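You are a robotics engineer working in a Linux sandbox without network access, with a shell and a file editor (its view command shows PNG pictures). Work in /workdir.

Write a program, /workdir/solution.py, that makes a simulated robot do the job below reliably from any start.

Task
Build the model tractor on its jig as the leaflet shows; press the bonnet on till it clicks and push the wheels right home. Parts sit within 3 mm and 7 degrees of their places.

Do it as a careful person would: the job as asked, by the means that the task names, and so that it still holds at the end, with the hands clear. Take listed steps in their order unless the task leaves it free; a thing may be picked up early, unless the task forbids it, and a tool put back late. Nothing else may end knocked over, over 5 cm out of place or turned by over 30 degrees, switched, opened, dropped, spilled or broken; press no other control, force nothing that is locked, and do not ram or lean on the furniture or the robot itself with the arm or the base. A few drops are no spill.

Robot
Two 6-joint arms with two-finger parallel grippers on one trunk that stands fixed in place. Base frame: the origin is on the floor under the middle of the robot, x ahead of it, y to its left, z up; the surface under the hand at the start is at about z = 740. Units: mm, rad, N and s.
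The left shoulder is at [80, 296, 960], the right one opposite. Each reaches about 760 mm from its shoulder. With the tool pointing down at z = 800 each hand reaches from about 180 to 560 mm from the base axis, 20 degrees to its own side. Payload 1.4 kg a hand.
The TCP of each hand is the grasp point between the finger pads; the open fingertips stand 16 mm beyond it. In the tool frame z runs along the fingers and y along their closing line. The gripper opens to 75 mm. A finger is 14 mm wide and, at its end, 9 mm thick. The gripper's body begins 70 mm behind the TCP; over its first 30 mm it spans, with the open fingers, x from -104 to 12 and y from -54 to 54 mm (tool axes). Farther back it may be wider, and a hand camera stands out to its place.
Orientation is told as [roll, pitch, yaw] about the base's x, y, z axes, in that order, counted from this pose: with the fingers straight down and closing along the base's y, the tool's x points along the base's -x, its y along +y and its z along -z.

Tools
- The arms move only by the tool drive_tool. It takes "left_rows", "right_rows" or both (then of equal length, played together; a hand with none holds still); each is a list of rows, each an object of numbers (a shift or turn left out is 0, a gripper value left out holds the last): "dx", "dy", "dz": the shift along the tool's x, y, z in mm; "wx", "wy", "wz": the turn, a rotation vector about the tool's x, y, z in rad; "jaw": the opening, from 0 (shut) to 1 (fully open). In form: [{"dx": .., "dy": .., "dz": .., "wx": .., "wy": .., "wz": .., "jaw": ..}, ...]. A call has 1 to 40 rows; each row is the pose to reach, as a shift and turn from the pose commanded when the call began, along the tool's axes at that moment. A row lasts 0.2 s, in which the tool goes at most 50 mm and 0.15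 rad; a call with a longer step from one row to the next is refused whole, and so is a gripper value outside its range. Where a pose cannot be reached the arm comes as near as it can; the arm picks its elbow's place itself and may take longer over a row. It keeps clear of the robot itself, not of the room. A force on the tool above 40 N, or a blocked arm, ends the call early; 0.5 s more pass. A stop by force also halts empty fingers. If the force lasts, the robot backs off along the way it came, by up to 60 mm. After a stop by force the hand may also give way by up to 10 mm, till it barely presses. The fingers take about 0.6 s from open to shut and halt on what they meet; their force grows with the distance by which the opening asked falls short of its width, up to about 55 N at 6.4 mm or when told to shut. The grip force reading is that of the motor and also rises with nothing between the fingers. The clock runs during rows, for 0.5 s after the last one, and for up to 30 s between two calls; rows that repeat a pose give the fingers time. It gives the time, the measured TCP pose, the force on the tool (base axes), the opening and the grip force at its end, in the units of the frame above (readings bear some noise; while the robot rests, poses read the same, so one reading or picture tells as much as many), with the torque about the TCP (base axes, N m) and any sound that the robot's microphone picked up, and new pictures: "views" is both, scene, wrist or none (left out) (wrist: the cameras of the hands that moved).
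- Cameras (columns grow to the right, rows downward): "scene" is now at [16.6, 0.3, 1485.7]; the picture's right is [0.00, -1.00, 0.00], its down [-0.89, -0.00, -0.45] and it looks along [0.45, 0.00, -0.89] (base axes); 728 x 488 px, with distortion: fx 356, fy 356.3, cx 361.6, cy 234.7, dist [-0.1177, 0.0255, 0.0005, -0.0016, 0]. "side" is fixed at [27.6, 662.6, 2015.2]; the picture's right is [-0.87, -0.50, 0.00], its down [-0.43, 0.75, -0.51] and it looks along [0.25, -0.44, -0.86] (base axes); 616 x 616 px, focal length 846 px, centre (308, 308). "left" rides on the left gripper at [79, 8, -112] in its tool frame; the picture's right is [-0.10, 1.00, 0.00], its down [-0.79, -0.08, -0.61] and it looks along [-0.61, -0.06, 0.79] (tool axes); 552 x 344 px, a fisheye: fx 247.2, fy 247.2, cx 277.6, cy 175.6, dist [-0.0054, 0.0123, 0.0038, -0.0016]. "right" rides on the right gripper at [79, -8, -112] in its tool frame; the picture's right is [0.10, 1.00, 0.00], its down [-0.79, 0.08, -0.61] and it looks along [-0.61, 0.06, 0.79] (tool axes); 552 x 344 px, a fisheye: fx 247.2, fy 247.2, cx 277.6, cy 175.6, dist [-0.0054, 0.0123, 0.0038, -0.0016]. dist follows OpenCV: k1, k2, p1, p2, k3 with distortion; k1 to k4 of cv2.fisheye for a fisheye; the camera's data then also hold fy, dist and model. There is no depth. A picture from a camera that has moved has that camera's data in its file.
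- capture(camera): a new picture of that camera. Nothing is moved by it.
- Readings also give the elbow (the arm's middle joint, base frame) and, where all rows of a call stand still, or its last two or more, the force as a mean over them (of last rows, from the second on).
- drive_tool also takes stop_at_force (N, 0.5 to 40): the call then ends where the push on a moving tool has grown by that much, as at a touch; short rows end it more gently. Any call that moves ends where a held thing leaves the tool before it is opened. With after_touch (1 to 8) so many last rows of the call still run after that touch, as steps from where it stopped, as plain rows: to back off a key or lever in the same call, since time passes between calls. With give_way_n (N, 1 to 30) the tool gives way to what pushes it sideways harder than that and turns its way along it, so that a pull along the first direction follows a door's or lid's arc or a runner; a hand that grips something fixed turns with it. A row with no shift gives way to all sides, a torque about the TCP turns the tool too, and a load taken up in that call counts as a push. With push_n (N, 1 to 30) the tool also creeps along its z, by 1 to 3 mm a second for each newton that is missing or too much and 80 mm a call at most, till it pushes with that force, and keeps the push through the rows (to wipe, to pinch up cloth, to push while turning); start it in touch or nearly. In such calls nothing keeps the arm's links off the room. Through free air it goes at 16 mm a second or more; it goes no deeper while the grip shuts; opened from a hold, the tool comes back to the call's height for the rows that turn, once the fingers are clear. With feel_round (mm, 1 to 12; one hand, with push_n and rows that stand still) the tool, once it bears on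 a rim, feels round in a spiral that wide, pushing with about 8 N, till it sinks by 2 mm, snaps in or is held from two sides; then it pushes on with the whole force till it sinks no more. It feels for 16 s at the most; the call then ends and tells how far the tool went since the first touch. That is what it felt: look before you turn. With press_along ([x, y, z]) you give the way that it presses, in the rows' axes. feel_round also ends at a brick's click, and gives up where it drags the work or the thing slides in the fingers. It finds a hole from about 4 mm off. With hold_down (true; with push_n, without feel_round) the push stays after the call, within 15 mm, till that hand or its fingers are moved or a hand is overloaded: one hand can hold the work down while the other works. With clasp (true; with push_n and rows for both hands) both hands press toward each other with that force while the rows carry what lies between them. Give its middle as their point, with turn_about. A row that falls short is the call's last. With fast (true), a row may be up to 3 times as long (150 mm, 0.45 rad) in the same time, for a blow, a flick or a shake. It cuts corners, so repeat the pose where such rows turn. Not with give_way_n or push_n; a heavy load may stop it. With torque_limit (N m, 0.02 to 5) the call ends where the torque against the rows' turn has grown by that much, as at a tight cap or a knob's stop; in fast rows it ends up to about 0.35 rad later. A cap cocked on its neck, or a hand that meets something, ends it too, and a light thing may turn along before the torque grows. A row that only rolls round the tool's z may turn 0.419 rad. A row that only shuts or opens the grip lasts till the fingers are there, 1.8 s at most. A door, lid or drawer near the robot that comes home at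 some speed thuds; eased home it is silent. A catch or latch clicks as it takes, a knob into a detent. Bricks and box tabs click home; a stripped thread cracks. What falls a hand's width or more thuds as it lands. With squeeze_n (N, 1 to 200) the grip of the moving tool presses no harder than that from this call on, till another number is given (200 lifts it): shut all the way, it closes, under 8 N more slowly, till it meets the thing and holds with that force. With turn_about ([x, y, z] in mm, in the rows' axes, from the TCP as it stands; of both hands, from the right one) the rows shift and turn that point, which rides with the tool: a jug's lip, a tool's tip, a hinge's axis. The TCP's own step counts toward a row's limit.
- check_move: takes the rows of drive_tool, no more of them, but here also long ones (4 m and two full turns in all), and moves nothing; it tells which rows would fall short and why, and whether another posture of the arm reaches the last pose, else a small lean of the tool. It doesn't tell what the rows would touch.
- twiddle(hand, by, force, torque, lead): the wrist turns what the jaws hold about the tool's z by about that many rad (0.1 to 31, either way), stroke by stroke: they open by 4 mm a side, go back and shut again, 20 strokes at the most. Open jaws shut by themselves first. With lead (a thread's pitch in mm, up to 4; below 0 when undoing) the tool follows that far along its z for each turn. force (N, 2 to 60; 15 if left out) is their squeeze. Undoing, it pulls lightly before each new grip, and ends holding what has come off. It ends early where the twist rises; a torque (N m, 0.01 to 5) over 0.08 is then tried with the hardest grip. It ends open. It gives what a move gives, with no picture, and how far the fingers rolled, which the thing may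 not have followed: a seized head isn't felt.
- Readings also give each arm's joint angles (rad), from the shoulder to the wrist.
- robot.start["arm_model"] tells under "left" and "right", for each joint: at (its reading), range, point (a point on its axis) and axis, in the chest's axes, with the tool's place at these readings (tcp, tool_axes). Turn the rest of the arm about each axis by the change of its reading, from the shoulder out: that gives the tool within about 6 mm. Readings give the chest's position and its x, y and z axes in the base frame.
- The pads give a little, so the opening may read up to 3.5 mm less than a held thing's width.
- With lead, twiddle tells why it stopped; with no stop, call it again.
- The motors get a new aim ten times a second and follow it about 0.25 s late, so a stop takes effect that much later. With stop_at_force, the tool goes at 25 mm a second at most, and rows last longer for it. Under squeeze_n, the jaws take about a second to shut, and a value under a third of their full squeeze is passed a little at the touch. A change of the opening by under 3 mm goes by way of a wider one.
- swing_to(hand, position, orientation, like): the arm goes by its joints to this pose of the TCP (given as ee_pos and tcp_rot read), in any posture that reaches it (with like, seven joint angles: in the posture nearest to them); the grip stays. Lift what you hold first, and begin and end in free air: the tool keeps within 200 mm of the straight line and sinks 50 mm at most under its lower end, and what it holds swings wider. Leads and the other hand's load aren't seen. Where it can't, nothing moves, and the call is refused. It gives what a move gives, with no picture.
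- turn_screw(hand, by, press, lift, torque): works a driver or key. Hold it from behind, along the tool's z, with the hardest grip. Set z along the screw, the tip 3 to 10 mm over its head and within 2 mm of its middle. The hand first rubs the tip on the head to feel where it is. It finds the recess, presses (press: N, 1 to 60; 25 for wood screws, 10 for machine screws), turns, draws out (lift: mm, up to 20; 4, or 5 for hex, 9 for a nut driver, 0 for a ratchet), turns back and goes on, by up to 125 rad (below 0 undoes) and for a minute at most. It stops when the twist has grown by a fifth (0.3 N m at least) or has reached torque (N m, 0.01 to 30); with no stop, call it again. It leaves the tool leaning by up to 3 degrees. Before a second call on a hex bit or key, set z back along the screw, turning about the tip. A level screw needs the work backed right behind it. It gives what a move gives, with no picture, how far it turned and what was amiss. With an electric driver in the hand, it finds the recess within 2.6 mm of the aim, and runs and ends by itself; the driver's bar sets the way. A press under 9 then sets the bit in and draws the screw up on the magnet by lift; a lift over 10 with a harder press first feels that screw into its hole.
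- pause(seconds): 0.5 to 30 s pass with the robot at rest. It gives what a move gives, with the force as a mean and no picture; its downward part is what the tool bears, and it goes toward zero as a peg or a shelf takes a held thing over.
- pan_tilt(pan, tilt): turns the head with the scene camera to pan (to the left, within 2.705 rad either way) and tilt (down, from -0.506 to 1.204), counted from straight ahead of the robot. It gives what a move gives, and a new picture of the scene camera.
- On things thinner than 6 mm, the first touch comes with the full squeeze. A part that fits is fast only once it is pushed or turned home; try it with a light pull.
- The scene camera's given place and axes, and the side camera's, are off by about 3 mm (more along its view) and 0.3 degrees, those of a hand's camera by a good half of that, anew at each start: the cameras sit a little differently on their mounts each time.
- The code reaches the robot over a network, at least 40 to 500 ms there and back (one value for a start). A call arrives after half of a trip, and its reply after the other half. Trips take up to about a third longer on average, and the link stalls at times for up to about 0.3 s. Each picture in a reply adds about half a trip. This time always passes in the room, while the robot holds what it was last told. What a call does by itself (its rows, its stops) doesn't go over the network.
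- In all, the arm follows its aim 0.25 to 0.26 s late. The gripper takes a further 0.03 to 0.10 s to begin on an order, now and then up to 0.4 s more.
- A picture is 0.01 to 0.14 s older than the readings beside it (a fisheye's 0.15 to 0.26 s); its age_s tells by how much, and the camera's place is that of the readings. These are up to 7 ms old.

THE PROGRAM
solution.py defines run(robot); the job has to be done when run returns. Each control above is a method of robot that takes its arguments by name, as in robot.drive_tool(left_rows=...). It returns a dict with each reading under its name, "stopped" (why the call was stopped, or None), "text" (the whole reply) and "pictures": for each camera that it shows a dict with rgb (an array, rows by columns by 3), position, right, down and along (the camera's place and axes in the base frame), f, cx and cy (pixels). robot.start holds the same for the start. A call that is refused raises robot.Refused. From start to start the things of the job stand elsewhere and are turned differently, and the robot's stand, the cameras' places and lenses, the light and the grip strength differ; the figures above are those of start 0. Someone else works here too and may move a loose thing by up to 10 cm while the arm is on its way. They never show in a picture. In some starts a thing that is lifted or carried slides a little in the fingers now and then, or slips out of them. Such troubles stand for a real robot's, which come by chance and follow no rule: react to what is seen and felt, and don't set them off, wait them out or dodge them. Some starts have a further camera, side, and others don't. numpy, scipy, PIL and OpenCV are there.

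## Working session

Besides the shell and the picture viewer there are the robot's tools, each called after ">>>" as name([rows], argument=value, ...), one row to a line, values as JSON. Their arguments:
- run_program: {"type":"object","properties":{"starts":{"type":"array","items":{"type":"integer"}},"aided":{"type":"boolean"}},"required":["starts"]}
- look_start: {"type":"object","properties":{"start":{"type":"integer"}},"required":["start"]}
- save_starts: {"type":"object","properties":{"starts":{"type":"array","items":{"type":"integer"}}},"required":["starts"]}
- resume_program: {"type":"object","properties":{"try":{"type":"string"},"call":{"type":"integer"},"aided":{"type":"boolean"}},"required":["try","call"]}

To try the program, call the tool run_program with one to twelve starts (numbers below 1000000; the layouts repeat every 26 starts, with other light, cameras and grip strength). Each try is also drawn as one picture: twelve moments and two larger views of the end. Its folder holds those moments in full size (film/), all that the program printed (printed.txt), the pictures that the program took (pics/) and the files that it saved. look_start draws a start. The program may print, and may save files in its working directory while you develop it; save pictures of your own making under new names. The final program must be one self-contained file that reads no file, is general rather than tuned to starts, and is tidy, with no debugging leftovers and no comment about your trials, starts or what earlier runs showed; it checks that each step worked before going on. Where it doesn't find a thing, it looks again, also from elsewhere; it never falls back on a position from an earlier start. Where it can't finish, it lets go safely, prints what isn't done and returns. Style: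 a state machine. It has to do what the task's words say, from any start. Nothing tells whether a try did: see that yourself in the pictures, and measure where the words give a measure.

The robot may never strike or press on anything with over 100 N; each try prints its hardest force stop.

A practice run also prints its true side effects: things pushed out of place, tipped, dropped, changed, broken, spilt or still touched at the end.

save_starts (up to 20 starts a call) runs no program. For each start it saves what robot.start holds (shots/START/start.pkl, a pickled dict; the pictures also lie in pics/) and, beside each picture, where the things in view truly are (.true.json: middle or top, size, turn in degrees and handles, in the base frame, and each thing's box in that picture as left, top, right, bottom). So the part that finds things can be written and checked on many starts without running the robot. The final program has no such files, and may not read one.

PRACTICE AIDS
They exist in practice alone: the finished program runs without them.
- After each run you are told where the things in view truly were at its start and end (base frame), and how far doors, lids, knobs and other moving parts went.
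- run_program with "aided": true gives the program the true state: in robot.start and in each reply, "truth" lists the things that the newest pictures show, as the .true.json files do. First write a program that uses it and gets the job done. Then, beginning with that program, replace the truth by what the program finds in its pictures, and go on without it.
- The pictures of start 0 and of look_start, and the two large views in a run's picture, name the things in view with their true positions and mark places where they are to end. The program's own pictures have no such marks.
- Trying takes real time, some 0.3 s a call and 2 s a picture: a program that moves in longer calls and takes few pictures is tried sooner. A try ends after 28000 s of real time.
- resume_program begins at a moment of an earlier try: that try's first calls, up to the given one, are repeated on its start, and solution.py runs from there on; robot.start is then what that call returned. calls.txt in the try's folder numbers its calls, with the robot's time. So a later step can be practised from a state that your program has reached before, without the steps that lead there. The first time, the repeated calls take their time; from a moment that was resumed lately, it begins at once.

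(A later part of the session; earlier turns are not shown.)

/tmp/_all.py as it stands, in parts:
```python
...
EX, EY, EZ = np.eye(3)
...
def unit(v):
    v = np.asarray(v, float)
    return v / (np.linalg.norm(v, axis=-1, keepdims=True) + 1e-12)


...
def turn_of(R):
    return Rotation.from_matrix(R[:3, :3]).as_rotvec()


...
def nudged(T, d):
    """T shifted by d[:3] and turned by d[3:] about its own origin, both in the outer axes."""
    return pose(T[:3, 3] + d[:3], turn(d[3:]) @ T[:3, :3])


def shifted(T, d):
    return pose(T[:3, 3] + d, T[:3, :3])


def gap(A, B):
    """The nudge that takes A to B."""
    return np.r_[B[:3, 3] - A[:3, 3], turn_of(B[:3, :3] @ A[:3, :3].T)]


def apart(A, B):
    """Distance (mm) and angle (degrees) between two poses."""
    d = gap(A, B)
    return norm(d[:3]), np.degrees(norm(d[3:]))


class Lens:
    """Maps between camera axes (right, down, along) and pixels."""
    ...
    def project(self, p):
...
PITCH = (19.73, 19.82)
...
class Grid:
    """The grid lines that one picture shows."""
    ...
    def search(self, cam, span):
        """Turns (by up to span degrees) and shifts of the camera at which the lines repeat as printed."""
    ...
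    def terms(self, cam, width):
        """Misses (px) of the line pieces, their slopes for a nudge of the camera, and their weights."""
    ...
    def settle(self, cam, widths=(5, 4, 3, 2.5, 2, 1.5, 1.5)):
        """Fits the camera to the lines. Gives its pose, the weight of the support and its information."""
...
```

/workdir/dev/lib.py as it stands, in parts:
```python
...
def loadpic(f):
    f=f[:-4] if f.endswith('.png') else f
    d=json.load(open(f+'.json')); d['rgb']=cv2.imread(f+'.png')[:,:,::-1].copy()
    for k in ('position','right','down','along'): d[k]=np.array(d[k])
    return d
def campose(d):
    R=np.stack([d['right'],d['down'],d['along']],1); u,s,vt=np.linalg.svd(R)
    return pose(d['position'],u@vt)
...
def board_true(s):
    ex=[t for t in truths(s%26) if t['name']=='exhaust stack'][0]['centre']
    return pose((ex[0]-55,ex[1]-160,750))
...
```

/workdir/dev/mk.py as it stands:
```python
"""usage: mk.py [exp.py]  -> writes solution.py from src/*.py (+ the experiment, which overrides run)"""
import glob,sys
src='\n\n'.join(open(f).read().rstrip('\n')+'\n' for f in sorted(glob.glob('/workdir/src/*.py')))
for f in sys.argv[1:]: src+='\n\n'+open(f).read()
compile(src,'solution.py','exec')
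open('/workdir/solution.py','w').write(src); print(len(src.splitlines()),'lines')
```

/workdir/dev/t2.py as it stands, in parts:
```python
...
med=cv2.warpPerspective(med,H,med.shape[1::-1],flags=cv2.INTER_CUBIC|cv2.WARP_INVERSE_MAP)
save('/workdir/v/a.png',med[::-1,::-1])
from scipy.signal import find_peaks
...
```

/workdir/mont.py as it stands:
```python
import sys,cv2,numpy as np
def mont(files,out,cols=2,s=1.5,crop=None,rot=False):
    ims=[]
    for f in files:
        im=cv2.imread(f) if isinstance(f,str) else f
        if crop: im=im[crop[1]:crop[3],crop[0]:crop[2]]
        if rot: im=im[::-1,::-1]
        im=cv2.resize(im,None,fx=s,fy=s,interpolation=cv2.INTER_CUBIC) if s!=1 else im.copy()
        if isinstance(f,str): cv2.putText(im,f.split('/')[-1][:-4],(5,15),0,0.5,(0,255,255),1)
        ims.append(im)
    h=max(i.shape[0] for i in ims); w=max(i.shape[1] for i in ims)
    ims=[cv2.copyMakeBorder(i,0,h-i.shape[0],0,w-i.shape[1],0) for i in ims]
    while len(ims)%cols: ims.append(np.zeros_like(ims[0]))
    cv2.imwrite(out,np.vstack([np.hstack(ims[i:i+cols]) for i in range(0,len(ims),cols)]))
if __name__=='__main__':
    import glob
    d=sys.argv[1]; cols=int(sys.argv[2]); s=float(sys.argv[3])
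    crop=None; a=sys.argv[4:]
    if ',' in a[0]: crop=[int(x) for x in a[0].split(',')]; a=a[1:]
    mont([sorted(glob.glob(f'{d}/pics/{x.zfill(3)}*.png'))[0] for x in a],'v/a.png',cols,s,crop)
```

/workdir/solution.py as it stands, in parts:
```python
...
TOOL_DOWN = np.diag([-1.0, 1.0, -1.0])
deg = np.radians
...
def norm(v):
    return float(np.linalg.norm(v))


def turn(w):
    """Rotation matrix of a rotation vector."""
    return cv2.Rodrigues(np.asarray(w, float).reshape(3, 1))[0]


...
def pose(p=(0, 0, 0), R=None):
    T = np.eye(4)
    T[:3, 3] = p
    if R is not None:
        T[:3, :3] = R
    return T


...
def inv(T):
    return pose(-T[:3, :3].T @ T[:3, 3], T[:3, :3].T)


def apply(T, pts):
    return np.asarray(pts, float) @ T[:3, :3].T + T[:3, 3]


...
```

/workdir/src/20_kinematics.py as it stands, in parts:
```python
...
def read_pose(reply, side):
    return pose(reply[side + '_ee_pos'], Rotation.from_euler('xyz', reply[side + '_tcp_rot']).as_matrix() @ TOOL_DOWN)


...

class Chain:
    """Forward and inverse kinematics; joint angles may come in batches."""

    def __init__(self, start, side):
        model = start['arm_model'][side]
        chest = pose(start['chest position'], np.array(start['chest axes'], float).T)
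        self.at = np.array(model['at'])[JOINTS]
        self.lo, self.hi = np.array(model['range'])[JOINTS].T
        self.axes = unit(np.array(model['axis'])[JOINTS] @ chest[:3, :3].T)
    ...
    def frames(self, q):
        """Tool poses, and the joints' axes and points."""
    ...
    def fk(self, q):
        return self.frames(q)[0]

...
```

```bash
cd /workdir
cat >> src/20_kinematics.py <<'E'

    def ik(self, T):
        """Joint angles for tool poses (elbow up), and each one's margin (rad) to the ends of its travel."""
        a, P = self.axes, self.points
        wrist = P[5] + a[5] * np.dot(P[4] - P[5], a[5])
        W = T[..., :3, :3] @ apply(inv(self.tool), wrist) + T[..., :3, 3]
        d0 = angle_about(a[0], wrist - P[0], W - P[0])
        W = P[0] + swung(a[0], -d0, W - P[0])
        roll = swung(a[0], -d0, T[..., :3, :3] @ (self.tool[:3, :3].T @ a[5]))
        side = swung(a[0], -d0, T[..., :3, :3] @ (self.tool[:3, :3].T @ a[4]))
        lean = np.cross(a[4], a[5]) @ a[1]
        d4 = np.sign(lean) * (np.arcsin(np.clip(roll @ a[1], -1, 1)) - np.arcsin(a[5] @ a[1]))
        pitch = angle_about(a[1], swung(a[4], d4, a[5]), roll)
        d5 = angle_about(a[5], a[4], swung(a[4], -d4, swung(a[1], -pitch, side)))
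        flat = np.eye(3) - np.outer(a[1], a[1])
        reach = (W - swung(a[1], pitch, wrist - P[3]) - P[1]) @ flat
        upper, fore = (P[2] - P[1]) @ flat, (P[3] - P[2]) @ flat
        cosine = ((reach ** 2).sum(-1) - upper @ upper - fore @ fore) / (2 * norm(upper) * norm(fore))
        bend = np.arccos(np.clip(cosine, -1, 1))
        d2 = bend - angle_about(a[1], upper, fore)
        d1 = angle_about(a[1], upper + swung(a[1], d2, fore), reach)
        q = self.at + np.stack([d0, d1, d2, pitch - d1 - d2, d4, d5], -1)
        middle = (self.lo + self.hi) / 2
        q = (q - middle + np.pi) % (2 * np.pi) - np.pi + middle
        margin = np.minimum(np.minimum(q - self.lo, self.hi - q).min(-1), 0.5 * (bend - 0.25))
        return q, np.minimum(margin, np.minimum(1 - cosine, 1 + cosine) * 20)
E
python3 - <<'E'
s=open('/workdir/src/20_kinematics.py').read()
s=s.replace('''class Chain:''','''def angle_about(axis, u, v):
    """The turn about the axis that takes u nearest to v."""
    return np.arctan2(np.cross(u, v) @ axis, (u * v).sum(-1) - (u @ axis) * (v @ axis))


def swung(axis, angle, v):
    c, s = np.cos(angle)[..., None], np.sin(angle)[..., None]
    return v * c + np.cross(axis, v) * s + axis * np.asarray(v @ axis)[..., None] * (1 - c)


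class Chain:''')
open('/workdir/src/20_kinematics.py','w').write(s)
E
cat > dev/t5.py <<'E'
from lib import *
st=pickle.load(open('/workdir/shots/0/start.pkl','rb'))
rng=np.random.default_rng(0)
for s in ('left','right'):
    ch=Chain(st,s)
    q=ch.at+rng.uniform(-0.6,0.6,(1000,6)); T=ch.fk(q); t=time.time(); q2,m=ch.ik(T); print(time.time()-t,np.abs(q2-q).max(0),np.abs(ch.fk(q2)-T).max())
    print(ch.ik(T[0]))
    C=inv(read_pose(st,s))@campose(st['pictures'][s]); print(C.round(3))
    Tm,ax,pt=ch.frames(ch.at); print(apply(inv(Tm),pt))
ch=Chain(st,'left')
print('max pitch range at radial distance from (60,300), z=780 / 860')
for z in (770,860):
  for yaw in (0,90):
    o=''
    for r in range(200,700,50):
        ps=np.arange(-90,60,2); T=np.array([pose((60+r,300,z),turn([0,deg(p),0])@turn([0,0,deg(yaw)])@TOOL_DOWN) for p in ps]); q,m=ch.ik(T); ok=ps[m>0.06]
        o+=f' {r}:{(int(ok.min()),int(ok.max())) if len(ok) else None}'
    print(z,yaw,o)
E
cd dev; python3 t5.py
```

```text
0.0036191940307617188 [0. 0. 0. 0. 0. 0.] 0.042141668003409904
(array([ 0.35, -0.17,  1.04,  0.85,  1.95,  0.68]), np.float64(0.27529172801387164))
[[  -0.1    -0.79   -0.61   78.39]
 [   0.99   -0.08   -0.06    6.83]
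 [  -0.     -0.61    0.79 -112.6 ]
 [   0.      0.      0.      1.  ]]
[[ 252.53   54.66   88.85]
 [ 232.67   50.96   48.07]
 [ 202.68   45.47 -214.15]
 [ -44.02   -0.06 -240.24]
 [ -82.84   -7.19 -166.31]
 [ -43.97   -0.03 -130.94]]
0.0033152103424072266 [0. 0. 0. 0. 0. 0.] 0.011274314298702848
(array([-0.22,  0.51,  1.08,  1.01,  2.08,  0.12]), np.float64(0.2948321882712607))
[[   0.1    -0.79   -0.61   78.68]
 [   0.99    0.08    0.06   -7.33]
 [  -0.     -0.61    0.79 -111.97]
 [   0.      0.      0.      1.  ]]
[[ 232.75  116.34   87.97]
 [ 214.69  108.52   46.94]
 [ 188.27   95.01 -215.36]
 [ -43.74   -0.64 -240.24]
 [ -80.58  -15.   -166.31]
 [ -44.01    0.04 -130.94]]
max pitch range at radial distance from (60,300), z=780 / 860
770 0  200:(-30, 58) 250:(-42, 48) 300:(-58, 38) 350:(-62, 28) 400:(-68, 18) 450:(-72, 6) 500:(-78, -6) 550:(-84, -18) 600:(-90, -30) 650:(-90, -42)
770 90  200:(-22, 58) 250:(-34, 50) 300:(-52, 40) 350:(-56, 32) 400:(-62, 24) 450:(-68, 16) 500:(-74, 4) 550:(-80, -8) 600:(-88, -20) 650:(-90, -32)
860 0  200:(-46, 46) 250:(-52, 36) 300:(-62, 28) 350:(-76, 20) 400:(-78, 12) 450:(-82, 2) 500:(-86, -10) 550:(-90, -22) 600:(-90, -32) 650:(-90, -44)
860 90  200:(-38, 44) 250:(-44, 36) 300:(-54, 30) 350:(-68, 22) 400:(-72, 16) 450:(-76, 8) 500:(-82, 0) 550:(-88, -12) 600:(-90, -22) 650:(-90, -34)
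```

```bash
cd /workdir; cat > dev/e2.py <<'E'
import time, pickle
class A0:
    def __init__(s,robot,side):
        s.robot,s.side,s.ch=robot,side,Chain(robot.start,side); s.cmd=read_pose(robot.start,side); s.qc=s.ch.ik(s.cmd)[0]; s.q=s.qc.copy()
    def run(s,path,views='none',jaw=None,hold=3):
        d=np.array([7,22,16,16,15,15])*1e-3; b=np.array([0,-3,-5,1,0,0])*1e-3
        prev=s.q; sg=np.zeros(6); cs=[]; last=s.cmd
        for q in path:
            sg=np.where(np.abs(q-prev)>5e-4,np.sign(q-prev),sg); prev=q; cs.append(s.ch.fk(q+b+d*sg))
        out=[]
        for T in cs:
            g=gap(last,T); n=int(max(1,np.ceil(norm(g[:3])/45),np.ceil(norm(g[3:])/0.14)))
            out+=[nudged(last,g*(i+1)/n) for i in range(n)]; last=T
        out+=[out[-1]]*hold
        while out:
            now,out=out[:40],out[40:]
            rows=[dict(zip(('dx','dy','dz','wx','wy','wz'),map(float,np.r_[(inv(s.cmd)@T)[:3,3],turn_of(inv(s.cmd)@T)]))) for T in now]
            if jaw is not None: rows[0]['jaw']=jaw
            r=s.robot.drive_tool(**{s.side+'_rows':rows},views=views if not out else 'none'); s.cmd=now[-1]
            if r['stopped']: print('STOP',r['stopped'])
        s.q=s.ch.ik(read_pose(r,s.side))[0]; s.err=gap(s.ch.fk(path[-1]),read_pose(r,s.side)); return r
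    def jpath(s,q0,q1):
        d,a=apart(s.ch.fk(q0),s.ch.fk(q1)); n=int(max(1,np.ceil(d/38),np.ceil(a/6.5)))
        return [q0+(q1-q0)*(i+1)/n for i in range(n)]
def strip(r): return {k:v for k,v in r.items() if k!='text'}
def run(robot):
    rng=np.random.default_rng(int(robot.start['left_ee_pos'][0]*10))
    ex=[t for t in robot.start['truth'] if t['name']=='exhaust stack'][0]['centre']; B=pose((ex[0]-55,ex[1]-160,750))
    arms={s:A0(robot,s) for s in ('left','right')}; log=[]
    def park(s):
        a=arms[s]; k=1 if s=='left' else -1
        a.run(a.jpath(a.q,a.ch.ik(pose((230,480*k,1000),TOOL_DOWN))[0]))
    park('left');park('right')
    GP=np.array([[0,45,16],[0,-45,16],[-104,54,-70],[-104,-54,-70],[12,54,-70],[12,-54,-70],[95,20,-105],[95,-20,-105],[70,0,-90]],float)
    def safe(T):
        p=apply(inv(B)@T,GP); near=(np.abs(p[:,0])<130)&(np.abs(p[:,1])<170)
        return (p[:,2]>np.where(near,128,np.where(p[:,1]<-100,110,80))).all() and p[:,0].max()<235
    for s in ('left','right'):
        a=arms[s]; k=1 if s=='left' else -1; n=0
        while n<36:
            p=B[:3,3]+[rng.uniform(-150,190),k*rng.uniform(-120,330),rng.uniform(95,190)]
            T=pose(p,turn([rng.normal()*0.4,rng.uniform(-0.9,0.3),0])@turn([0,0,rng.uniform(-2.3,2.3)])@TOOL_DOWN)
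            q,m=a.ch.ik(T); cam=inv(B)@T@pose((79,0,-112)); look=cam[:3,:3]@unit([-0.35,0,0.94]); hit=cam[:3,3]-look*cam[2,3]/min(look[2],-.01)
            if m<0.1 or not safe(T) or not(-100<hit[0]<170 and abs(hit[1])<280): continue
            path=a.jpath(a.q,q)
            if len(path)>(14 if n else 40) or not all(safe(a.ch.fk(x)) for x in path): continue
            r=a.run(path,'wrist'); n+=1; pic=r.pop('pictures'); log.append((s,strip(r),a.err,a.cmd))
        a.run(a.jpath(a.q,a.ch.ik(pose((330,300*k,1000),turn([0,-0.3,0])@TOOL_DOWN))[0])); park(s)
        pickle.dump(({k:v for k,v in robot.start.items() if k!='pictures'},log),open('log.pkl','wb'))
E
python3 dev/mk.py dev/e2.py
```

```text
387 lines
```

>>> run_program(starts=[0,2,5,12], aided=true)

```text
start 0: the program ran to its end; ended at 268 s after 78 calls; force stops 0; side effects: none; picture: runs/007_start0/film.png
truly, at the start (base frame, mm): engine block middle [315.0, 376.0, 761.0], turned 39.0 degrees; radiator middle [581.0, 125.0, 770.0], turned 112.0 degrees; exhaust stack middle [475.0, 210.0, 776.0], turned -90.0 degrees; steering wheel middle [506.0, 369.0, 747.0], turned -12.0 degrees; tractor seat middle [282.0, 250.0, 759.0], turned 35.0 degrees; mudguard middle [570.0, 284.0, 759.0], turned -148.0 degrees; big rear wheel middle [340.0, -140.0, 791.0], turned -90.0 degrees; small front wheel middle [555.0, -85.0, 774.0], turned -90.0 degrees; mudguard middle [570.0, 193.0, 759.0], turned -140.0 degrees; big rear wheel middle [440.0, -200.0, 791.0], turned -90.0 degrees; small front wheel middle [555.0, -180.0, 774.0], turned -90.0 degrees; bonnet middle [384.0, 347.0, 766.0], turned 93.0 degrees; tractor chassis middle [420.0, 50.0, 816.0], turned -90.0 degrees;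 tractor kit board middle [455.0, 50.0, 769.0], turned -90.0 degrees
truly, at the end (base frame, mm): engine block middle [315.0, 376.0, 761.0], turned 39.0 degrees; radiator middle [581.0, 125.0, 770.0], turned 112.0 degrees; exhaust stack middle [475.0, 210.0, 776.0], turned -90.0 degrees; steering wheel middle [506.0, 369.0, 747.0], turned -12.0 degrees; tractor seat middle [282.0, 250.0, 759.0], turned 35.0 degrees; mudguard middle [570.0, 284.0, 759.0], turned -148.0 degrees; big rear wheel middle [340.0, -140.0, 791.0], turned -90.0 degrees; small front wheel middle [555.0, -85.0, 774.0], turned -90.0 degrees; mudguard middle [570.0, 193.0, 759.0], turned -140.0 degrees; big rear wheel middle [440.0, -200.0, 791.0], turned -90.0 degrees; small front wheel middle [555.0, -180.0, 774.0], turned -90.0 degrees; bonnet middle [384.0, 347.0, 766.0], turned 93.0 degrees

start 2: the program ran to its end; ended at 255 s after 78 calls; force stops 0; side effects: none; picture: runs/007_start2/film.png
truly, at the start (base frame, mm): engine block middle [414.0, 368.0, 755.0], turned 98.0 degrees; radiator middle [262.0, 236.0, 760.0], turned -45.0 degrees; exhaust stack middle [475.0, 160.0, 776.0], turned -90.0 degrees; steering wheel middle [435.0, 293.0, 756.0], turned 88.0 degrees; tractor seat middle [604.0, 73.0, 769.0], turned 125.0 degrees; mudguard middle [466.0, 116.0, 759.0], turned 3.0 degrees; big rear wheel middle [340.0, -190.0, 791.0], turned -90.0 degrees; small front wheel middle [555.0, -135.0, 774.0], turned -90.0 degrees; mudguard middle [484.0, -221.0, 759.0], turned -98.0 degrees; big rear wheel middle [440.0, -250.0, 791.0], turned -90.0 degrees; small front wheel middle [555.0, -230.0, 774.0], turned -90.0 degrees; bonnet middle [405.0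, 206.0, 766.0], turned -90.0 degrees; tractor chassis middle [420.0, 0.0, 816.0], turned -90.0 degrees; tractor kit board middle [455.0, 0.0, 769.0], turned -90.0 degrees
truly, at the end (base frame, mm): engine block middle [414.0, 368.0, 755.0], turned 98.0 degrees; radiator middle [262.0, 236.0, 760.0], turned -45.0 degrees; exhaust stack middle [475.0, 160.0, 776.0], turned -90.0 degrees; steering wheel middle [435.0, 293.0, 756.0], turned 88.0 degrees; tractor seat middle [604.0, 73.0, 769.0], turned 125.0 degrees; mudguard middle [466.0, 116.0, 759.0], turned 3.0 degrees; big rear wheel middle [340.0, -190.0, 791.0], turned -90.0 degrees; small front wheel middle [555.0, -135.0, 774.0], turned -90.0 degrees; mudguard middle [484.0, -221.0, 759.0], turned -98.0 degrees; big rear wheel middle [440.0, -250.0, 791.0], turned -90.0 degrees; small front wheel middle [555.0, -230.0, 774.0], turned -90.0 degrees; bonnet middle [405.0, 206.0, 766.0], turned -90.0 degrees

start 5: the program ran to its end; ended at 237 s after 78 calls; force stops 0; side effects: none; picture: runs/007_start5/film.png
truly, at the start (base frame, mm): engine block middle [418.0, 339.0, 755.0], turned 23.0 degrees; radiator middle [541.0, 284.0, 770.0], turned -174.0 degrees; exhaust stack middle [475.0, 160.0, 776.0], turned -90.0 degrees; steering wheel middle [528.0, 230.0, 756.0], turned -47.0 degrees; tractor seat middle [294.0, 347.0, 753.0], turned 118.0 degrees; mudguard middle [615.0, -201.0, 760.0], turned 43.0 degrees; big rear wheel middle [340.0, -190.0, 791.0], turned -90.0 degrees; small front wheel middle [555.0, -135.0, 774.0], turned -90.0 degrees; mudguard middle [331.0, 41.0, 759.0], turned 98.0 degrees; big rear wheel middle [440.0, -250.0, 791.0], turned -90.0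 degrees; small front wheel middle [555.0, -230.0, 774.0], turned -90.0 degrees; bonnet middle [405.0, 206.0, 766.0], turned -90.0 degrees; tractor chassis middle [420.0, 0.0, 816.0], turned -90.0 degrees; tractor kit board middle [455.0, 0.0, 769.0], turned -90.0 degrees
truly, at the end (base frame, mm): engine block middle [418.0, 339.0, 755.0], turned 23.0 degrees; radiator middle [541.0, 284.0, 770.0], turned -174.0 degrees; exhaust stack middle [475.0, 160.0, 776.0], turned -90.0 degrees; steering wheel middle [528.0, 230.0, 756.0], turned -47.0 degrees; tractor seat middle [294.0, 347.0, 753.0], turned 118.0 degrees; mudguard middle [615.0, -201.0, 760.0], turned 43.0 degrees; big rear wheel middle [340.0, -190.0, 791.0], turned -90.0 degrees; small front wheel middle [555.0, -135.0, 774.0], turned -90.0 degrees; mudguard middle [331.0, 41.0, 759.0], turned 98.0 degrees; big rear wheel middle [440.0, -250.0, 791.0], turned -90.0 degrees; small front wheel middle [555.0, -230.0, 774.0], turned -90.0 degrees; bonnet middle [405.0, 206.0, 766.0], turned -90.0 degrees

start 12: the program ran to its end; ended at 281 s after 78 calls; force stops 0; side effects: none; picture: runs/007_start12/film.png
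truly, at the start (base frame, mm): engine block middle [496.0, 246.0, 765.0], turned 114.0 degrees; radiator middle [392.0, 350.0, 752.0], turned 17.0 degrees; exhaust stack middle [475.0, 160.0, 776.0], turned -90.0 degrees; steering wheel middle [452.0, 379.0, 746.0], turned 19.0 degrees; tractor seat middle [609.0, 233.0, 769.0], turned 81.0 degrees; mudguard middle [311.0, 249.0, 759.0], turned 92.0 degrees; big rear wheel middle [340.0, -190.0, 791.0], turned -90.0 degrees; small front wheel middle [555.0, -135.0, 774.0], turned -90.0 degrees; mudguard middle [497.0, -135.0, 759.0], turned -167.0 degrees; big rear wheel middle [440.0, -250.0, 791.0], turned -90.0 degrees; small front wheel middle [555.0, -230.0, 774.0], turned -90.0 degrees; bonnet middle [414.0, 229.0, 766.0], turned 34.0 degrees
truly, at the end (base frame, mm): engine block middle [496.0, 246.0, 765.0], turned 114.0 degrees; radiator middle [392.0, 350.0, 752.0], turned 17.0 degrees; exhaust stack middle [475.0, 160.0, 776.0], turned -90.0 degrees; steering wheel middle [452.0, 379.0, 746.0], turned 19.0 degrees; tractor seat middle [609.0, 233.0, 769.0], turned 81.0 degrees; mudguard middle [311.0, 249.0, 759.0], turned 92.0 degrees; big rear wheel middle [340.0, -190.0, 791.0], turned -90.0 degrees; small front wheel middle [555.0, -135.0, 774.0], turned -90.0 degrees; mudguard middle [497.0, -135.0, 759.0], turned -167.0 degrees; big rear wheel middle [440.0, -250.0, 791.0], turned -90.0 degrees; small front wheel middle [555.0, -230.0, 774.0], turned -90.0 degrees; bonnet middle [414.0, 229.0, 766.0], turned 34.0 degrees
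```

```bash
cd /workdir/dev; cat > t6.py <<'E'
from lib import *
from scipy.optimize import least_squares
out={}
for s in (0,2,5,12):
    run=f'/workdir/runs/007_start{s}'; st,log=pickle.load(open(run+'/log.pkl','rb')); B=board_true(s)
    for side in ('left','right'):
        fs=sorted(glob.glob(run+f'/pics/*_{side}.png'))[1:]; lg=[l for l in log if l[0]==side]; ch=Chain(st,side)
        print(s,side,len(fs),len(lg),'move err',np.array([l[2][:3] for l in lg]).std(0),np.array([l[2][:3] for l in lg]).mean(0),np.degrees(np.array([l[2][3:] for l in lg]).std(0)))
        D=[]
        for f,l in zip(fs,lg):
            d=loadpic(f); G=Grid(d['rgb'],Lens(d)); T0=inv(B)@campose(d); c=G.search(T0,6)
            if not c: continue
            T,sc,H=max((G.settle(x) for x in c),key=lambda r:r[1])
            D.append(dict(f=f,G=G,T0=T0,T=T,sc=sc,H=H,r=l[1],cmd=l[3],n=len(G.terms(T,1.5)[0])))
        C=np.mean([inv(read_pose(x['r'],side))@B@x['T0'] for x in D],0); u,_,vt=np.linalg.svd(C[:3,:3]); C[:3,:3]=u@vt
        for x in D: x['q']=ch.ik(B@x['T0']@inv(C))[0]
        q=np.array([x['q'] for x in D])
        def pred(p): return [inv(B)@shifted(T,p[9:12])@shifted(C,p[6:9]) for T in ch.fk(q+p[:6])]
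        def res(p,mod):
            g=np.array([gap(P,x['T']) for P,x in zip(pred(p),D)])
            if mod: g[:,:2]=0
            g[:,3:]*=200
            return np.r_[g.ravel(),p[:6]*20,p[6:9]/2,p[9:]/3]
        p=least_squares(res,np.zeros(12),args=(1,),loss='soft_l1').x
        for it in range(2):
            for P,x in zip(pred(p),D):
                k=np.round((P[:2,3]-x['T'][:2,3])/PITCH)
                if k.any(): x['T'],x['sc'],x['H']=x['G'].settle(shifted(x['T'],np.r_[k*PITCH,0]))
            p=least_squares(res,p,args=(0,),loss='soft_l1').x
        g=np.array([gap(P,x['T']) for P,x in zip(pred(p),D)]); g[:,3:]*=57.3
        print('   dq',np.degrees(p[:6]),'C',p[6:9],'base',p[9:],'res',g.std(0),'max',np.abs(g).max(0),'minfrac %.2f'%min(x['sc']/x['n'] for x in D))
        for x in D: x.pop('G')
        out[s,side]=(st,B,C,D)
pickle.dump(out,open('survey1.pkl','wb'))
E
python3 t6.py
```

```text
0 left 36 36 move err [1.38 1.42 2.24] [-0.19 -0.2   1.34] [0.26 0.44 0.31]
   dq [ 0.17 -0.46  0.76 -2.51  0.6   0.57] C [0.66 0.26 0.46] base [-8.82  1.32 -0.11] res [0.75 0.8  0.89 0.25 0.17 0.21] max [2.08 1.8  2.9  0.5  0.48 0.42] minfrac 0.87
0 right 36 36 move err [1.33 1.25 1.46] [0.49 0.06 1.53] [0.35 0.4  0.31]
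   dq [-0.08  0.12  0.78 -1.08  0.37  0.89] C [ 1.93 -0.12 -0.92] base [-2.09 -0.61  2.19] res [0.64 1.21 1.66 0.36 0.17 0.24] max [1.41 3.31 5.21 0.89 0.53 0.62] minfrac 0.87
2 left 36 36 move err [1.77 1.67 1.73] [ 0.4  -0.11  1.37] [0.35 0.45 0.26]
   dq [-0.67 -0.11  0.41 -3.24 -1.3  -1.97] C [ 1.77 -0.03 -0.3 ] base [ 5.93 -3.35  0.72] res [1.1  0.94 2.69 0.46 0.26 0.25] max [3.04 2.26 6.38 1.06 0.86 0.67] minfrac 0.83
2 right 36 36 move err [1.31 1.44 1.64] [0.69 0.13 1.73] [0.34 0.47 0.23]
   dq [-0.14 -0.07  0.38  0.68  0.24 -3.06] C [ 0.43  0.34 -3.45] base [ 4.1   3.53 -1.1 ] res [0.9  1.27 1.15 0.31 0.23 0.23] max [2.25 3.17 3.33 0.76 0.73 0.51] minfrac 0.82
5 left 36 36 move err [1.74 1.79 2.41] [-0.16  0.09  1.21] [0.36 0.56 0.33]
   dq [-0.21 -0.38  0.13 -4.26 -0.9   0.68] C [-0.4   1.33  1.33] base [ 0.86  3.94 -0.75] res [0.76 0.97 1.26 0.29 0.2  0.2 ] max [2.05 2.26 4.31 0.67 0.4  0.5 ] minfrac 0.76
5 right 36 36 move err [1.41 1.29 1.88] [ 0.01 -0.23  1.26] [0.37 0.48 0.3 ]
   dq [-0.4   0.18  0.16  1.55 -1.77 -3.86] C [ 1.74 -0.71 -0.28] base [ 5.98  0.06 -0.17] res [0.81 0.9  0.9  0.15 0.2  0.25] max [1.8  2.58 2.47 0.35 0.54 0.52] minfrac 0.84
12 left 36 36 move err [2.12 2.25 1.97] [0.66 0.22 1.53] [0.31 0.49 0.32]
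   dq [ 0.79  0.17 -0.23 -2.52  2.44 -0.09] C [-1.09 -0.13  1.01] base [ 8.52 -2.04 -0.18] res [0.89 1.04 1.01 0.24 0.26 0.23] max [2.34 2.46 4.85 0.75 0.94 0.52] minfrac 0.80
12 right 36 36 move err [1.14 1.28 1.96] [-0.32  0.09  1.81] [0.29 0.3  0.33]
   dq [-0.26 -0.09  0.65  0.87 -0.6  -2.12] C [-0.97 -1.37 -2.55] base [ 5.44  1.43 -0.06] res [0.78 1.19 1.02 0.27 0.34 0.2 ] max [1.95 2.03 3.05 0.69 0.9  0.57] minfrac 0.81
```

```bash
cd /workdir/dev; cat > t7.py <<'E'
from lib import *
S=pickle.load(open('survey1.pkl','rb'))
def feats(ch,B,C,x):
    q=x['q']; T,ax,pt=ch.frames(q); cam=T@C; p=cam[:3,3]
    J=np.vstack([np.cross(ax,p-pt).T,ax.T])
    cg=apply(T,[-40,0,-110]); 
    tau=np.cross(ax,cg-pt)[:,2]/100
    tau[1]+=(np.cross(ax[1],pt[2]-pt[1])[2]*1.5+np.cross(ax[1],pt[3]-pt[1])[2])/100; tau[2]+=np.cross(ax[2],pt[3]-pt[2])[2]/100
    lag=ch.ik(x['cmd'])[0]-q; sg=np.clip(lag/np.array([5,15,10,10,10,10])*1e3,-1,1)
    F={'dq':(J,0.04),'C':(np.vstack([T[:3,:3],np.zeros((3,3))]),2),'Cr':(np.vstack([np.zeros((3,3)),T[:3,:3]]),0.004),'base':(np.eye(6)[:,:3],6),
       'baser':(np.vstack([np.cross(np.eye(3),p-pt[0]).T,np.eye(3)]),0.005),
       'grav':(J*tau,0.01),'sg':(J*np.tanh(tau/0.05),0.005),'dir':(J*sg,0.003),'gain':(J*(q-ch.at),0.01),'sin':(np.hstack([J*np.sin(q),J*np.cos(q)]),0.01),
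       'sin2':(np.hstack([J*np.sin(2*q),J*np.cos(2*q)]),0.005),
       'len':(np.vstack([unit(np.array([pt[2]-pt[1],pt[3]-pt[2]])).T,np.zeros((3,2))]),1.5)}
    return F,gap(inv(B)@cam,x['T']),J
for names in (['dq','C','base'],['dq','C','Cr','base','baser'],['dq','C','Cr','base','grav'],['dq','C','Cr','base','sg'],['dq','C','Cr','base','dir'],['dq','C','Cr','base','gain'],['dq','C','Cr','base','sin2'],['dq','C','Cr','base','len'],['dq','C','Cr','base','grav','sg'],['dq','C','Cr','base','grav','sg','dir'],['dq','C','Cr','base','grav','sg','dir','gain'],['dq','C','Cr','base','baser','grav','sg','dir','gain','len','sin']):
    R=[];P=[];Q=[]
    for (s,side),(st,B,C,D) in S.items():
        ch=Chain(st,side); Z=[feats(ch,B,C,x) for x in D]; W=np.array([1,1,1,250,250,250])/0.4
        A=np.array([np.hstack([F[n][0]*F[n][1] for n in names])*W[:,None] for F,g,J in Z]); y=np.array([g*W for F,g,J in Z])
        H=np.einsum('nij,nik->jk',A,A)+np.eye(A.shape[2]); b=np.einsum('nij,ni->j',A,y)
        for i in range(len(Z)):
            p=np.linalg.solve(H-A[i].T@A[i],b-A[i].T@y[i]); R.append((y[i]-A[i]@p)/W); Q.append(np.linalg.solve(Z[i][2],R[-1]))
        P.append(np.linalg.solve(H,b)*np.concatenate([np.full(Z[0][0][n][0].shape[1],Z[0][0][n][1]) for n in names]))
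    R=np.array(R); R[:,3:]*=57.3; print(names,R.std(0),'q',np.median(np.abs(Q),0)*1480)
    if names[-1] in('dir','gain') and len(names)>6: print((np.array(P)[:,15:]*1e3).round(0).astype(int))
E
python3 t7.py
```

```text
['dq', 'C', 'base'] [1.02 1.18 1.52 0.31 0.25 0.25] q [4.09 3.9  5.86 5.68 5.07 4.86]
['dq', 'C', 'Cr', 'base', 'baser'] [0.9  1.09 0.82 0.2  0.22 0.21] q [4.23 3.32 5.13 4.97 4.21 3.84]
['dq', 'C', 'Cr', 'base', 'grav'] [0.92 1.07 1.41 0.27 0.2  0.24] q [3.79 3.85 5.56 4.66 4.55 4.49]
['dq', 'C', 'Cr', 'base', 'sg'] [0.94 1.15 1.51 0.29 0.2  0.25] q [3.99 3.95 5.11 5.09 4.62 4.69]
['dq', 'C', 'Cr', 'base', 'dir'] [0.87 0.89 1.52 0.29 0.22 0.17] q [2.38 3.66 5.05 5.26 4.36 4.15]
['dq', 'C', 'Cr', 'base', 'gain'] [0.87 0.99 1.48 0.27 0.2  0.24] q [3.95 3.82 5.04 5.01 4.7  3.79]
['dq', 'C', 'Cr', 'base', 'sin2'] [0.92 0.99 1.53 0.28 0.21 0.26] q [3.9  3.56 4.92 4.5  4.51 4.14]
['dq', 'C', 'Cr', 'base', 'len'] [0.93 1.02 1.45 0.3  0.24 0.25] q [3.95 4.13 5.51 5.51 5.12 4.51]
['dq', 'C', 'Cr', 'base', 'grav', 'sg'] [0.91 1.08 1.41 0.28 0.2  0.24] q [3.73 3.77 5.47 4.64 4.27 4.46]
['dq', 'C', 'Cr', 'base', 'grav', 'sg', 'dir'] [0.79 0.8  1.42 0.27 0.18 0.17] q [2.29 3.26 5.61 4.8  3.83 3.77]
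[[  0  -1   0  -6  28   1   0   0   0  -1  -3   4  -3  -1  -1  -1  -3  -2]
 [  0  -1  -4  -5  12   0   0   0   0  -2  -1   2  -3   0  -1  -1  -2  -2]
 [  0  -1 -14   4  16   1   0   0   1  -3  -1   0  -3  -1  -1  -2  -1  -5]
 [  0  -1   0  -8  14   0   0   0   0  -1  -2  -1  -3  -2  -1  -2  -2  -3]
 [  0  -1   0  -7  11   0   0   0   0  -1  -2  -1  -3  -2  -1  -1  -2  -3]
 [  0  -1  -2  -5   6   0   0   0   0  -2  -2   1  -3  -2  -1  -1  -2  -3]
 [  0  -1  -2  -9  12   0   0   0   0  -1  -2  -2  -2  -1   0  -1  -3  -4]
 [  0  -1   2 -10  -4   0   0   0   0  -2  -1   1  -3  -1  -1  -2  -2  -2]]
['dq', 'C', 'Cr', 'base', 'grav', 'sg', 'dir', 'gain'] [0.76 0.72 1.41 0.26 0.19 0.17] q [2.41 3.33 5.07 4.86 3.94 3.56]
[[  0  -1  -1   6  25   1   0   1   0  -2  -3   4  -3  -1   0  -1  -3  -2   0  -6  -5 -12   2   0]
 [  0  -1  -3   2   2   0   0   0   0  -2  -1   2  -3   0   0  -1  -1  -2   2 -14  -9 -11   5  -1]
 [  0  -7  -9  16  29   1   0   1   1  -2  -1  -2  -3   0  -1  -2  -1  -4   3 -53  -4 -22  -6  -1]
 [  0  -2   1   4  17   0   0   0   0  -2  -2  -2  -3  -1   1  -2  -1  -3   2 -17  -9 -14  -2   0]
 [  0  -1  -2   4   8   0   0   0   0   0  -2   4  -3  -1   0   0  -2  -2  -1  -3  -7 -14   1  -2]
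 [  0  -1  -2  -2   1   0   0   0   0  -1  -2   0  -3  -2  -1  -1  -2  -3   2  -6  -5  -7   3  -1]
 [  0   1  -2  -5   4   0   0   0   0  -1  -2   0  -2   0   1  -1  -3  -3  -1   5  -7  -6   4  -1]
 [  0  -1   2 -10   0   0   0   0   0  -1  -1   2  -3  -1   0  -2  -2  -1   1  -7  -7  -4  -2  -1]]
['dq', 'C', 'Cr', 'base', 'baser', 'grav', 'sg', 'dir', 'gain', 'len', 'sin'] [0.59 0.6  0.64 0.1  0.13 0.1 ] q [1.88 2.83 4.1  4.17 1.79 1.98]
```

```bash
cd /workdir/dev
cat >> lib.py <<'E'
def survey(files=('survey1.pkl',)):
    V=[]
    for fn in files:
        for (s,side),(st,B,C,D) in pickle.load(open('/workdir/dev/'+fn,'rb')).items():
            for x in D: V.append(dict(s=s,side=side,f=x['f'],T=x['T'],H=x['H'],r=x['r']))
    return V
def pin(v,target,size,px=500,up=None):
    """pinhole close-up toward target (board frame), 'size' mm across; returns image and projector"""
    d=loadpic(v['f']); L=Lens(d); T=v['T']; z=np.asarray(target,float)-T[:3,3]; dist=norm(z); z=unit(z)
    up=np.asarray(up if up is not None else (EZ if z[2]>-0.93 else EX),float); x=unit(np.cross(z,up)); y=np.cross(z,x)
    R=np.stack([x,y,z],1); f=px*dist/size; g=(np.arange(px)-px/2+0.5)/f
    rays=np.stack([*np.meshgrid(g,g),np.ones((px,px))],-1)@R.T@T[:3,:3]
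    uv=L.project(rays).astype(np.float32); im=cv2.remap(d['rgb'],uv[...,0],uv[...,1],cv2.INTER_LANCZOS4)[:,:,::-1].copy()
    def proj(p):
        c=(np.asarray(p,float)-T[:3,3])@R; return c[...,:2]/c[...,2:]*f+px/2-0.5
    return im,proj
def seen(v,p,margin=25):
    L=v.get('L') or v.setdefault('L',Lens(loadpic(v['f']))); uv=L.project(apply(inv(v['T']),p))
    if not(margin<uv[1]<260 and np.hypot(uv[0]-277,uv[1]-175)<270-margin): return False
    return uv[1]<145-margin*0.6 or (225+margin<uv[0]<335-margin and uv[1]<240)  or (abs(uv[0]-280)>170)
def gam(im,g=0.7): return (255*(im/255.)**g).astype(np.uint8)
E
cat > t8.py <<'E'
from lib import *
V=survey()
def best(p,n,vs,minang=25):
    c=sorted([v for v in vs if seen(v,p)],key=lambda v:norm(v['T'][:3,3]-p)); o=[]
    for v in c:
        if all(np.degrees(np.arccos(min(1,unit(v['T'][:3,3]-p)@unit(w['T'][:3,3]-p))))>minang for w in o): o.append(v)
    return o[:n]
ims=[]
for p in ([0,-45,75],[0,50,55]):
    for v in best(np.array(p),6,V,28):
        im,pr=pin(v,p,135,480); im=gam(im); cv2.putText(im,f"{v['s']} {v['f'][-13:-4]} {(v['T'][:3,3]-p).round()}",(5,15),0,0.5,(0,255,255)); ims.append(im)
mont(ims,'/workdir/v/a.png',4,1)
E
python3 t8.py
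```

```text
(no output)
```

View /workdir/v/a.png

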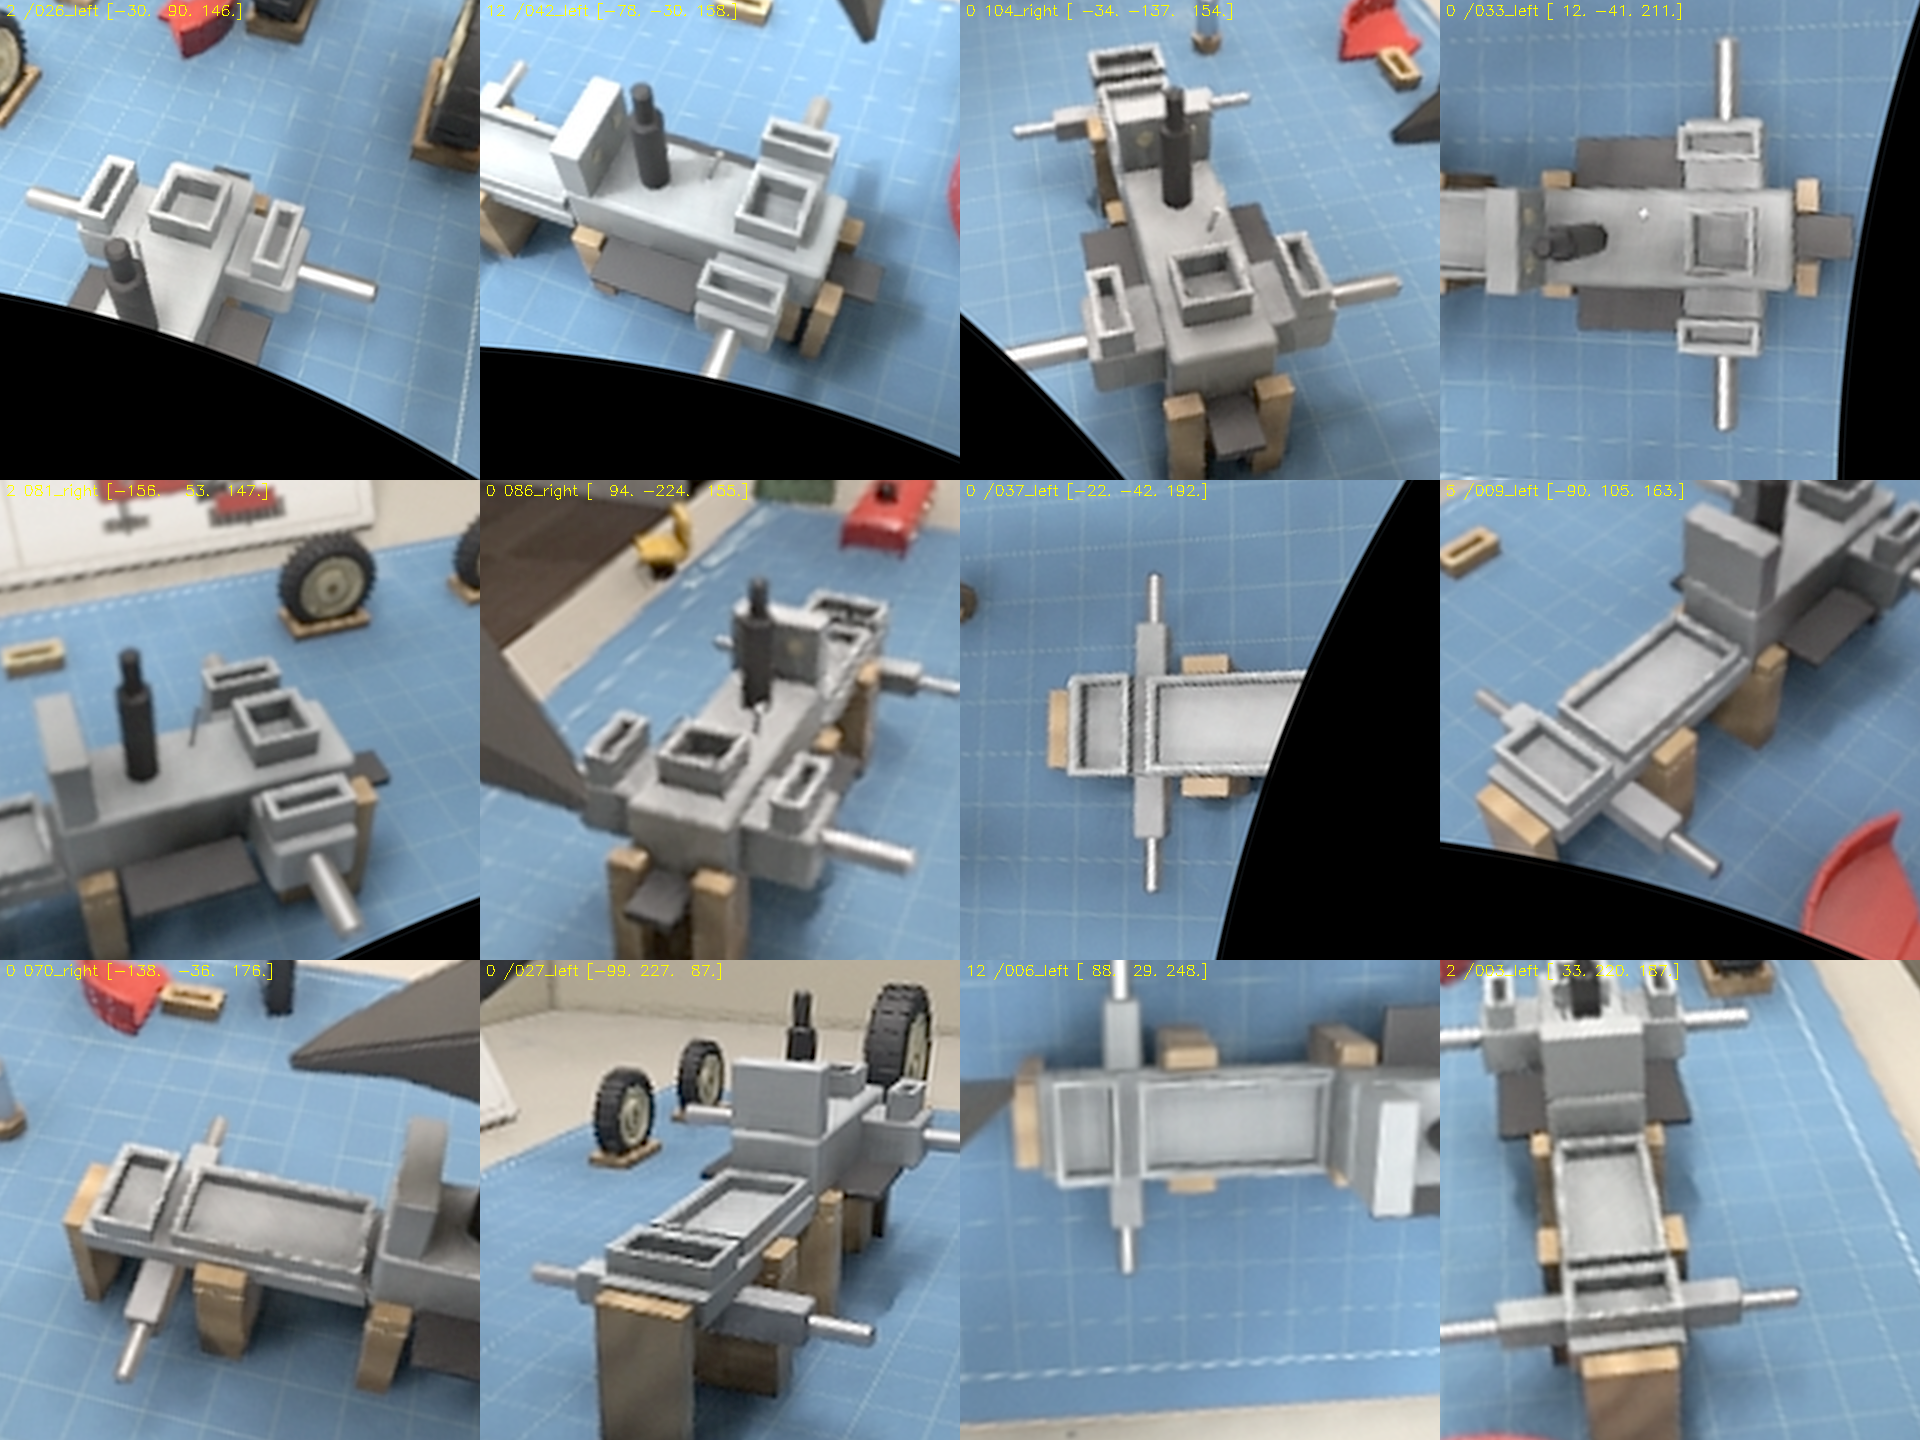

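```bash
cd /workdir/dev; cat >> lib.py <<'E'
def best(p,n,vs,minang=25):
    p=np.asarray(p,float)
    c=sorted([v for v in vs if seen(v,p)],key=lambda v:norm(v['T'][:3,3]-p)); o=[]
    for v in c:
        if all(np.degrees(np.arccos(min(1,unit(v['T'][:3,3]-p)@unit(w['T'][:3,3]-p))))>minang for w in o): o.append(v)
    return o[:n]
def tri(prs,pts,px,cols,x0=(0,0,50)):
    from scipy.optimize import least_squares
    f=lambda X:np.concatenate([prs[int(v//px)*cols+int(u//px)](X)-[u%px,v%px] for u,v in pts])
    r=least_squares(f,x0); return r.x.round(1),round(float(np.abs(r.fun).max()),1)
E
cat > t8.py <<'E'
from lib import *
V=survey(); prs=[]
for p in ([0,-45,75],[0,50,55]):
    for v in best(np.array(p),6,V,28): prs.append(pin(v,p,135,480)[1])
P={'raxle+':[(1727,40),(1398,286)],'raxle-':[(1724,428),(352,925)],'pin':[(641,88),(1174,92),(129,652),(759,582)],'shoulder':[(648,112),(132,683),(1175,122)],'colbase':[(654,178),(142,770),(1178,198)],
'seat++':[(1686,206),(1234,245)],'seat--':[(1757,275),(1180,299),(263,745)],'mud out y+':[(1678,353),(1086,272),(273,814)],'mud in y-':[(1759,320),(1130,312),(340,775)],
'dash-+':[(550,143),(53,766),(1758,563)],'dash+-':[(628,83),(68,694),(1702,503)],'gear--':[(1792,290),(1166,358)],'foot-+':[(1578,330),(131,915),(590,277)],'hitch':[(1852,258),(1222,457)],
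'rad++':[(1070,676),(1494,750),(131,1143)],'rad--':[(1129,775),(1613,773),(152,1222)],'eng-+':[(1146,774),(1620,753),(172,1227)],'eng--':[(1735,650),(358,1270)],'fax-':[(1151,889),(1715,868),(123,1375)],'beam':[(1136,836),(1661,840),(127,1315)],
'jigfront':[(1048,767),(1537,845),(62,1222)],'jig2':[(1182,795),(1668,760),(194,1290)],'jig3':[(1545,296),(84,897),(1363,-1)][:2],'jigrear':[(1817,294),(1165,403),(1,1)][:2],'house':[(1762,355),(1094,358)],'gearfront':[(66,850),(1737,617)],'framefront':[(84,1232),(1565,828)],'lever':[(1643,213),(1216,211),(720,153),(201,708)]}
for k,p in P.items(): print(k,*tri(prs,p,480,4))
E
python3 t8.py
```

```text
raxle+ [ 60.8 -55.   48.2] 2.0
raxle- [-59.4 -54.6  53.9] 1.2
pin [  4.7 -18.4 107.7] 39.5
shoulder [  6.9 -17.4  96.2] 35.3
colbase [  6.4 -16.6  64.3] 31.5
seat++ [  9.6 -46.3  71.6] 0.8
seat-- [ -7.7 -58.1  66.3] 28.6
mud out y+ [-32.6 -43.6  69.8] 2.8
mud in y- [-23.7 -65.1  71.2] 8.2
dash-+ [ 5.   8.7 78.4] 24.8
dash+- [34.7 -1.7 78.8] 26.4
gear-- [-15.7 -75.6  65.7] 3.5
foot-+ [-25.1  -4.5  42.7] 34.8
hitch [ -6.4 -93.7  41.5] 2.2
rad++ [20.6 90.7 54.2] 27.7
rad-- [-7.9 73.6 53. ] 30.9
eng-+ [-7.1 68.1 53.4] 35.6
eng-- [ 3.4 12.3 40.9] 24.9
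fax- [-42.5  70.5  34.1] 35.6
beam [-26.5  75.   37.4] 32.9
jigfront [ -6.  101.2  46.7] 28.8
jig2 [-15.2  58.1  43.1] 34.0
jig3 [-21.4   7.2  43.2] 0.2
jigrear [-17.9 -82.6  55.5] 3.2
house [-34.8 -67.2  60.6] 0.4
gearfront [ 7.6  6.4 44.4] 34.1
framefront [-2.  93.7 41.4] 27.6
lever [ 10.6 -36.6  79.7] 38.7
```

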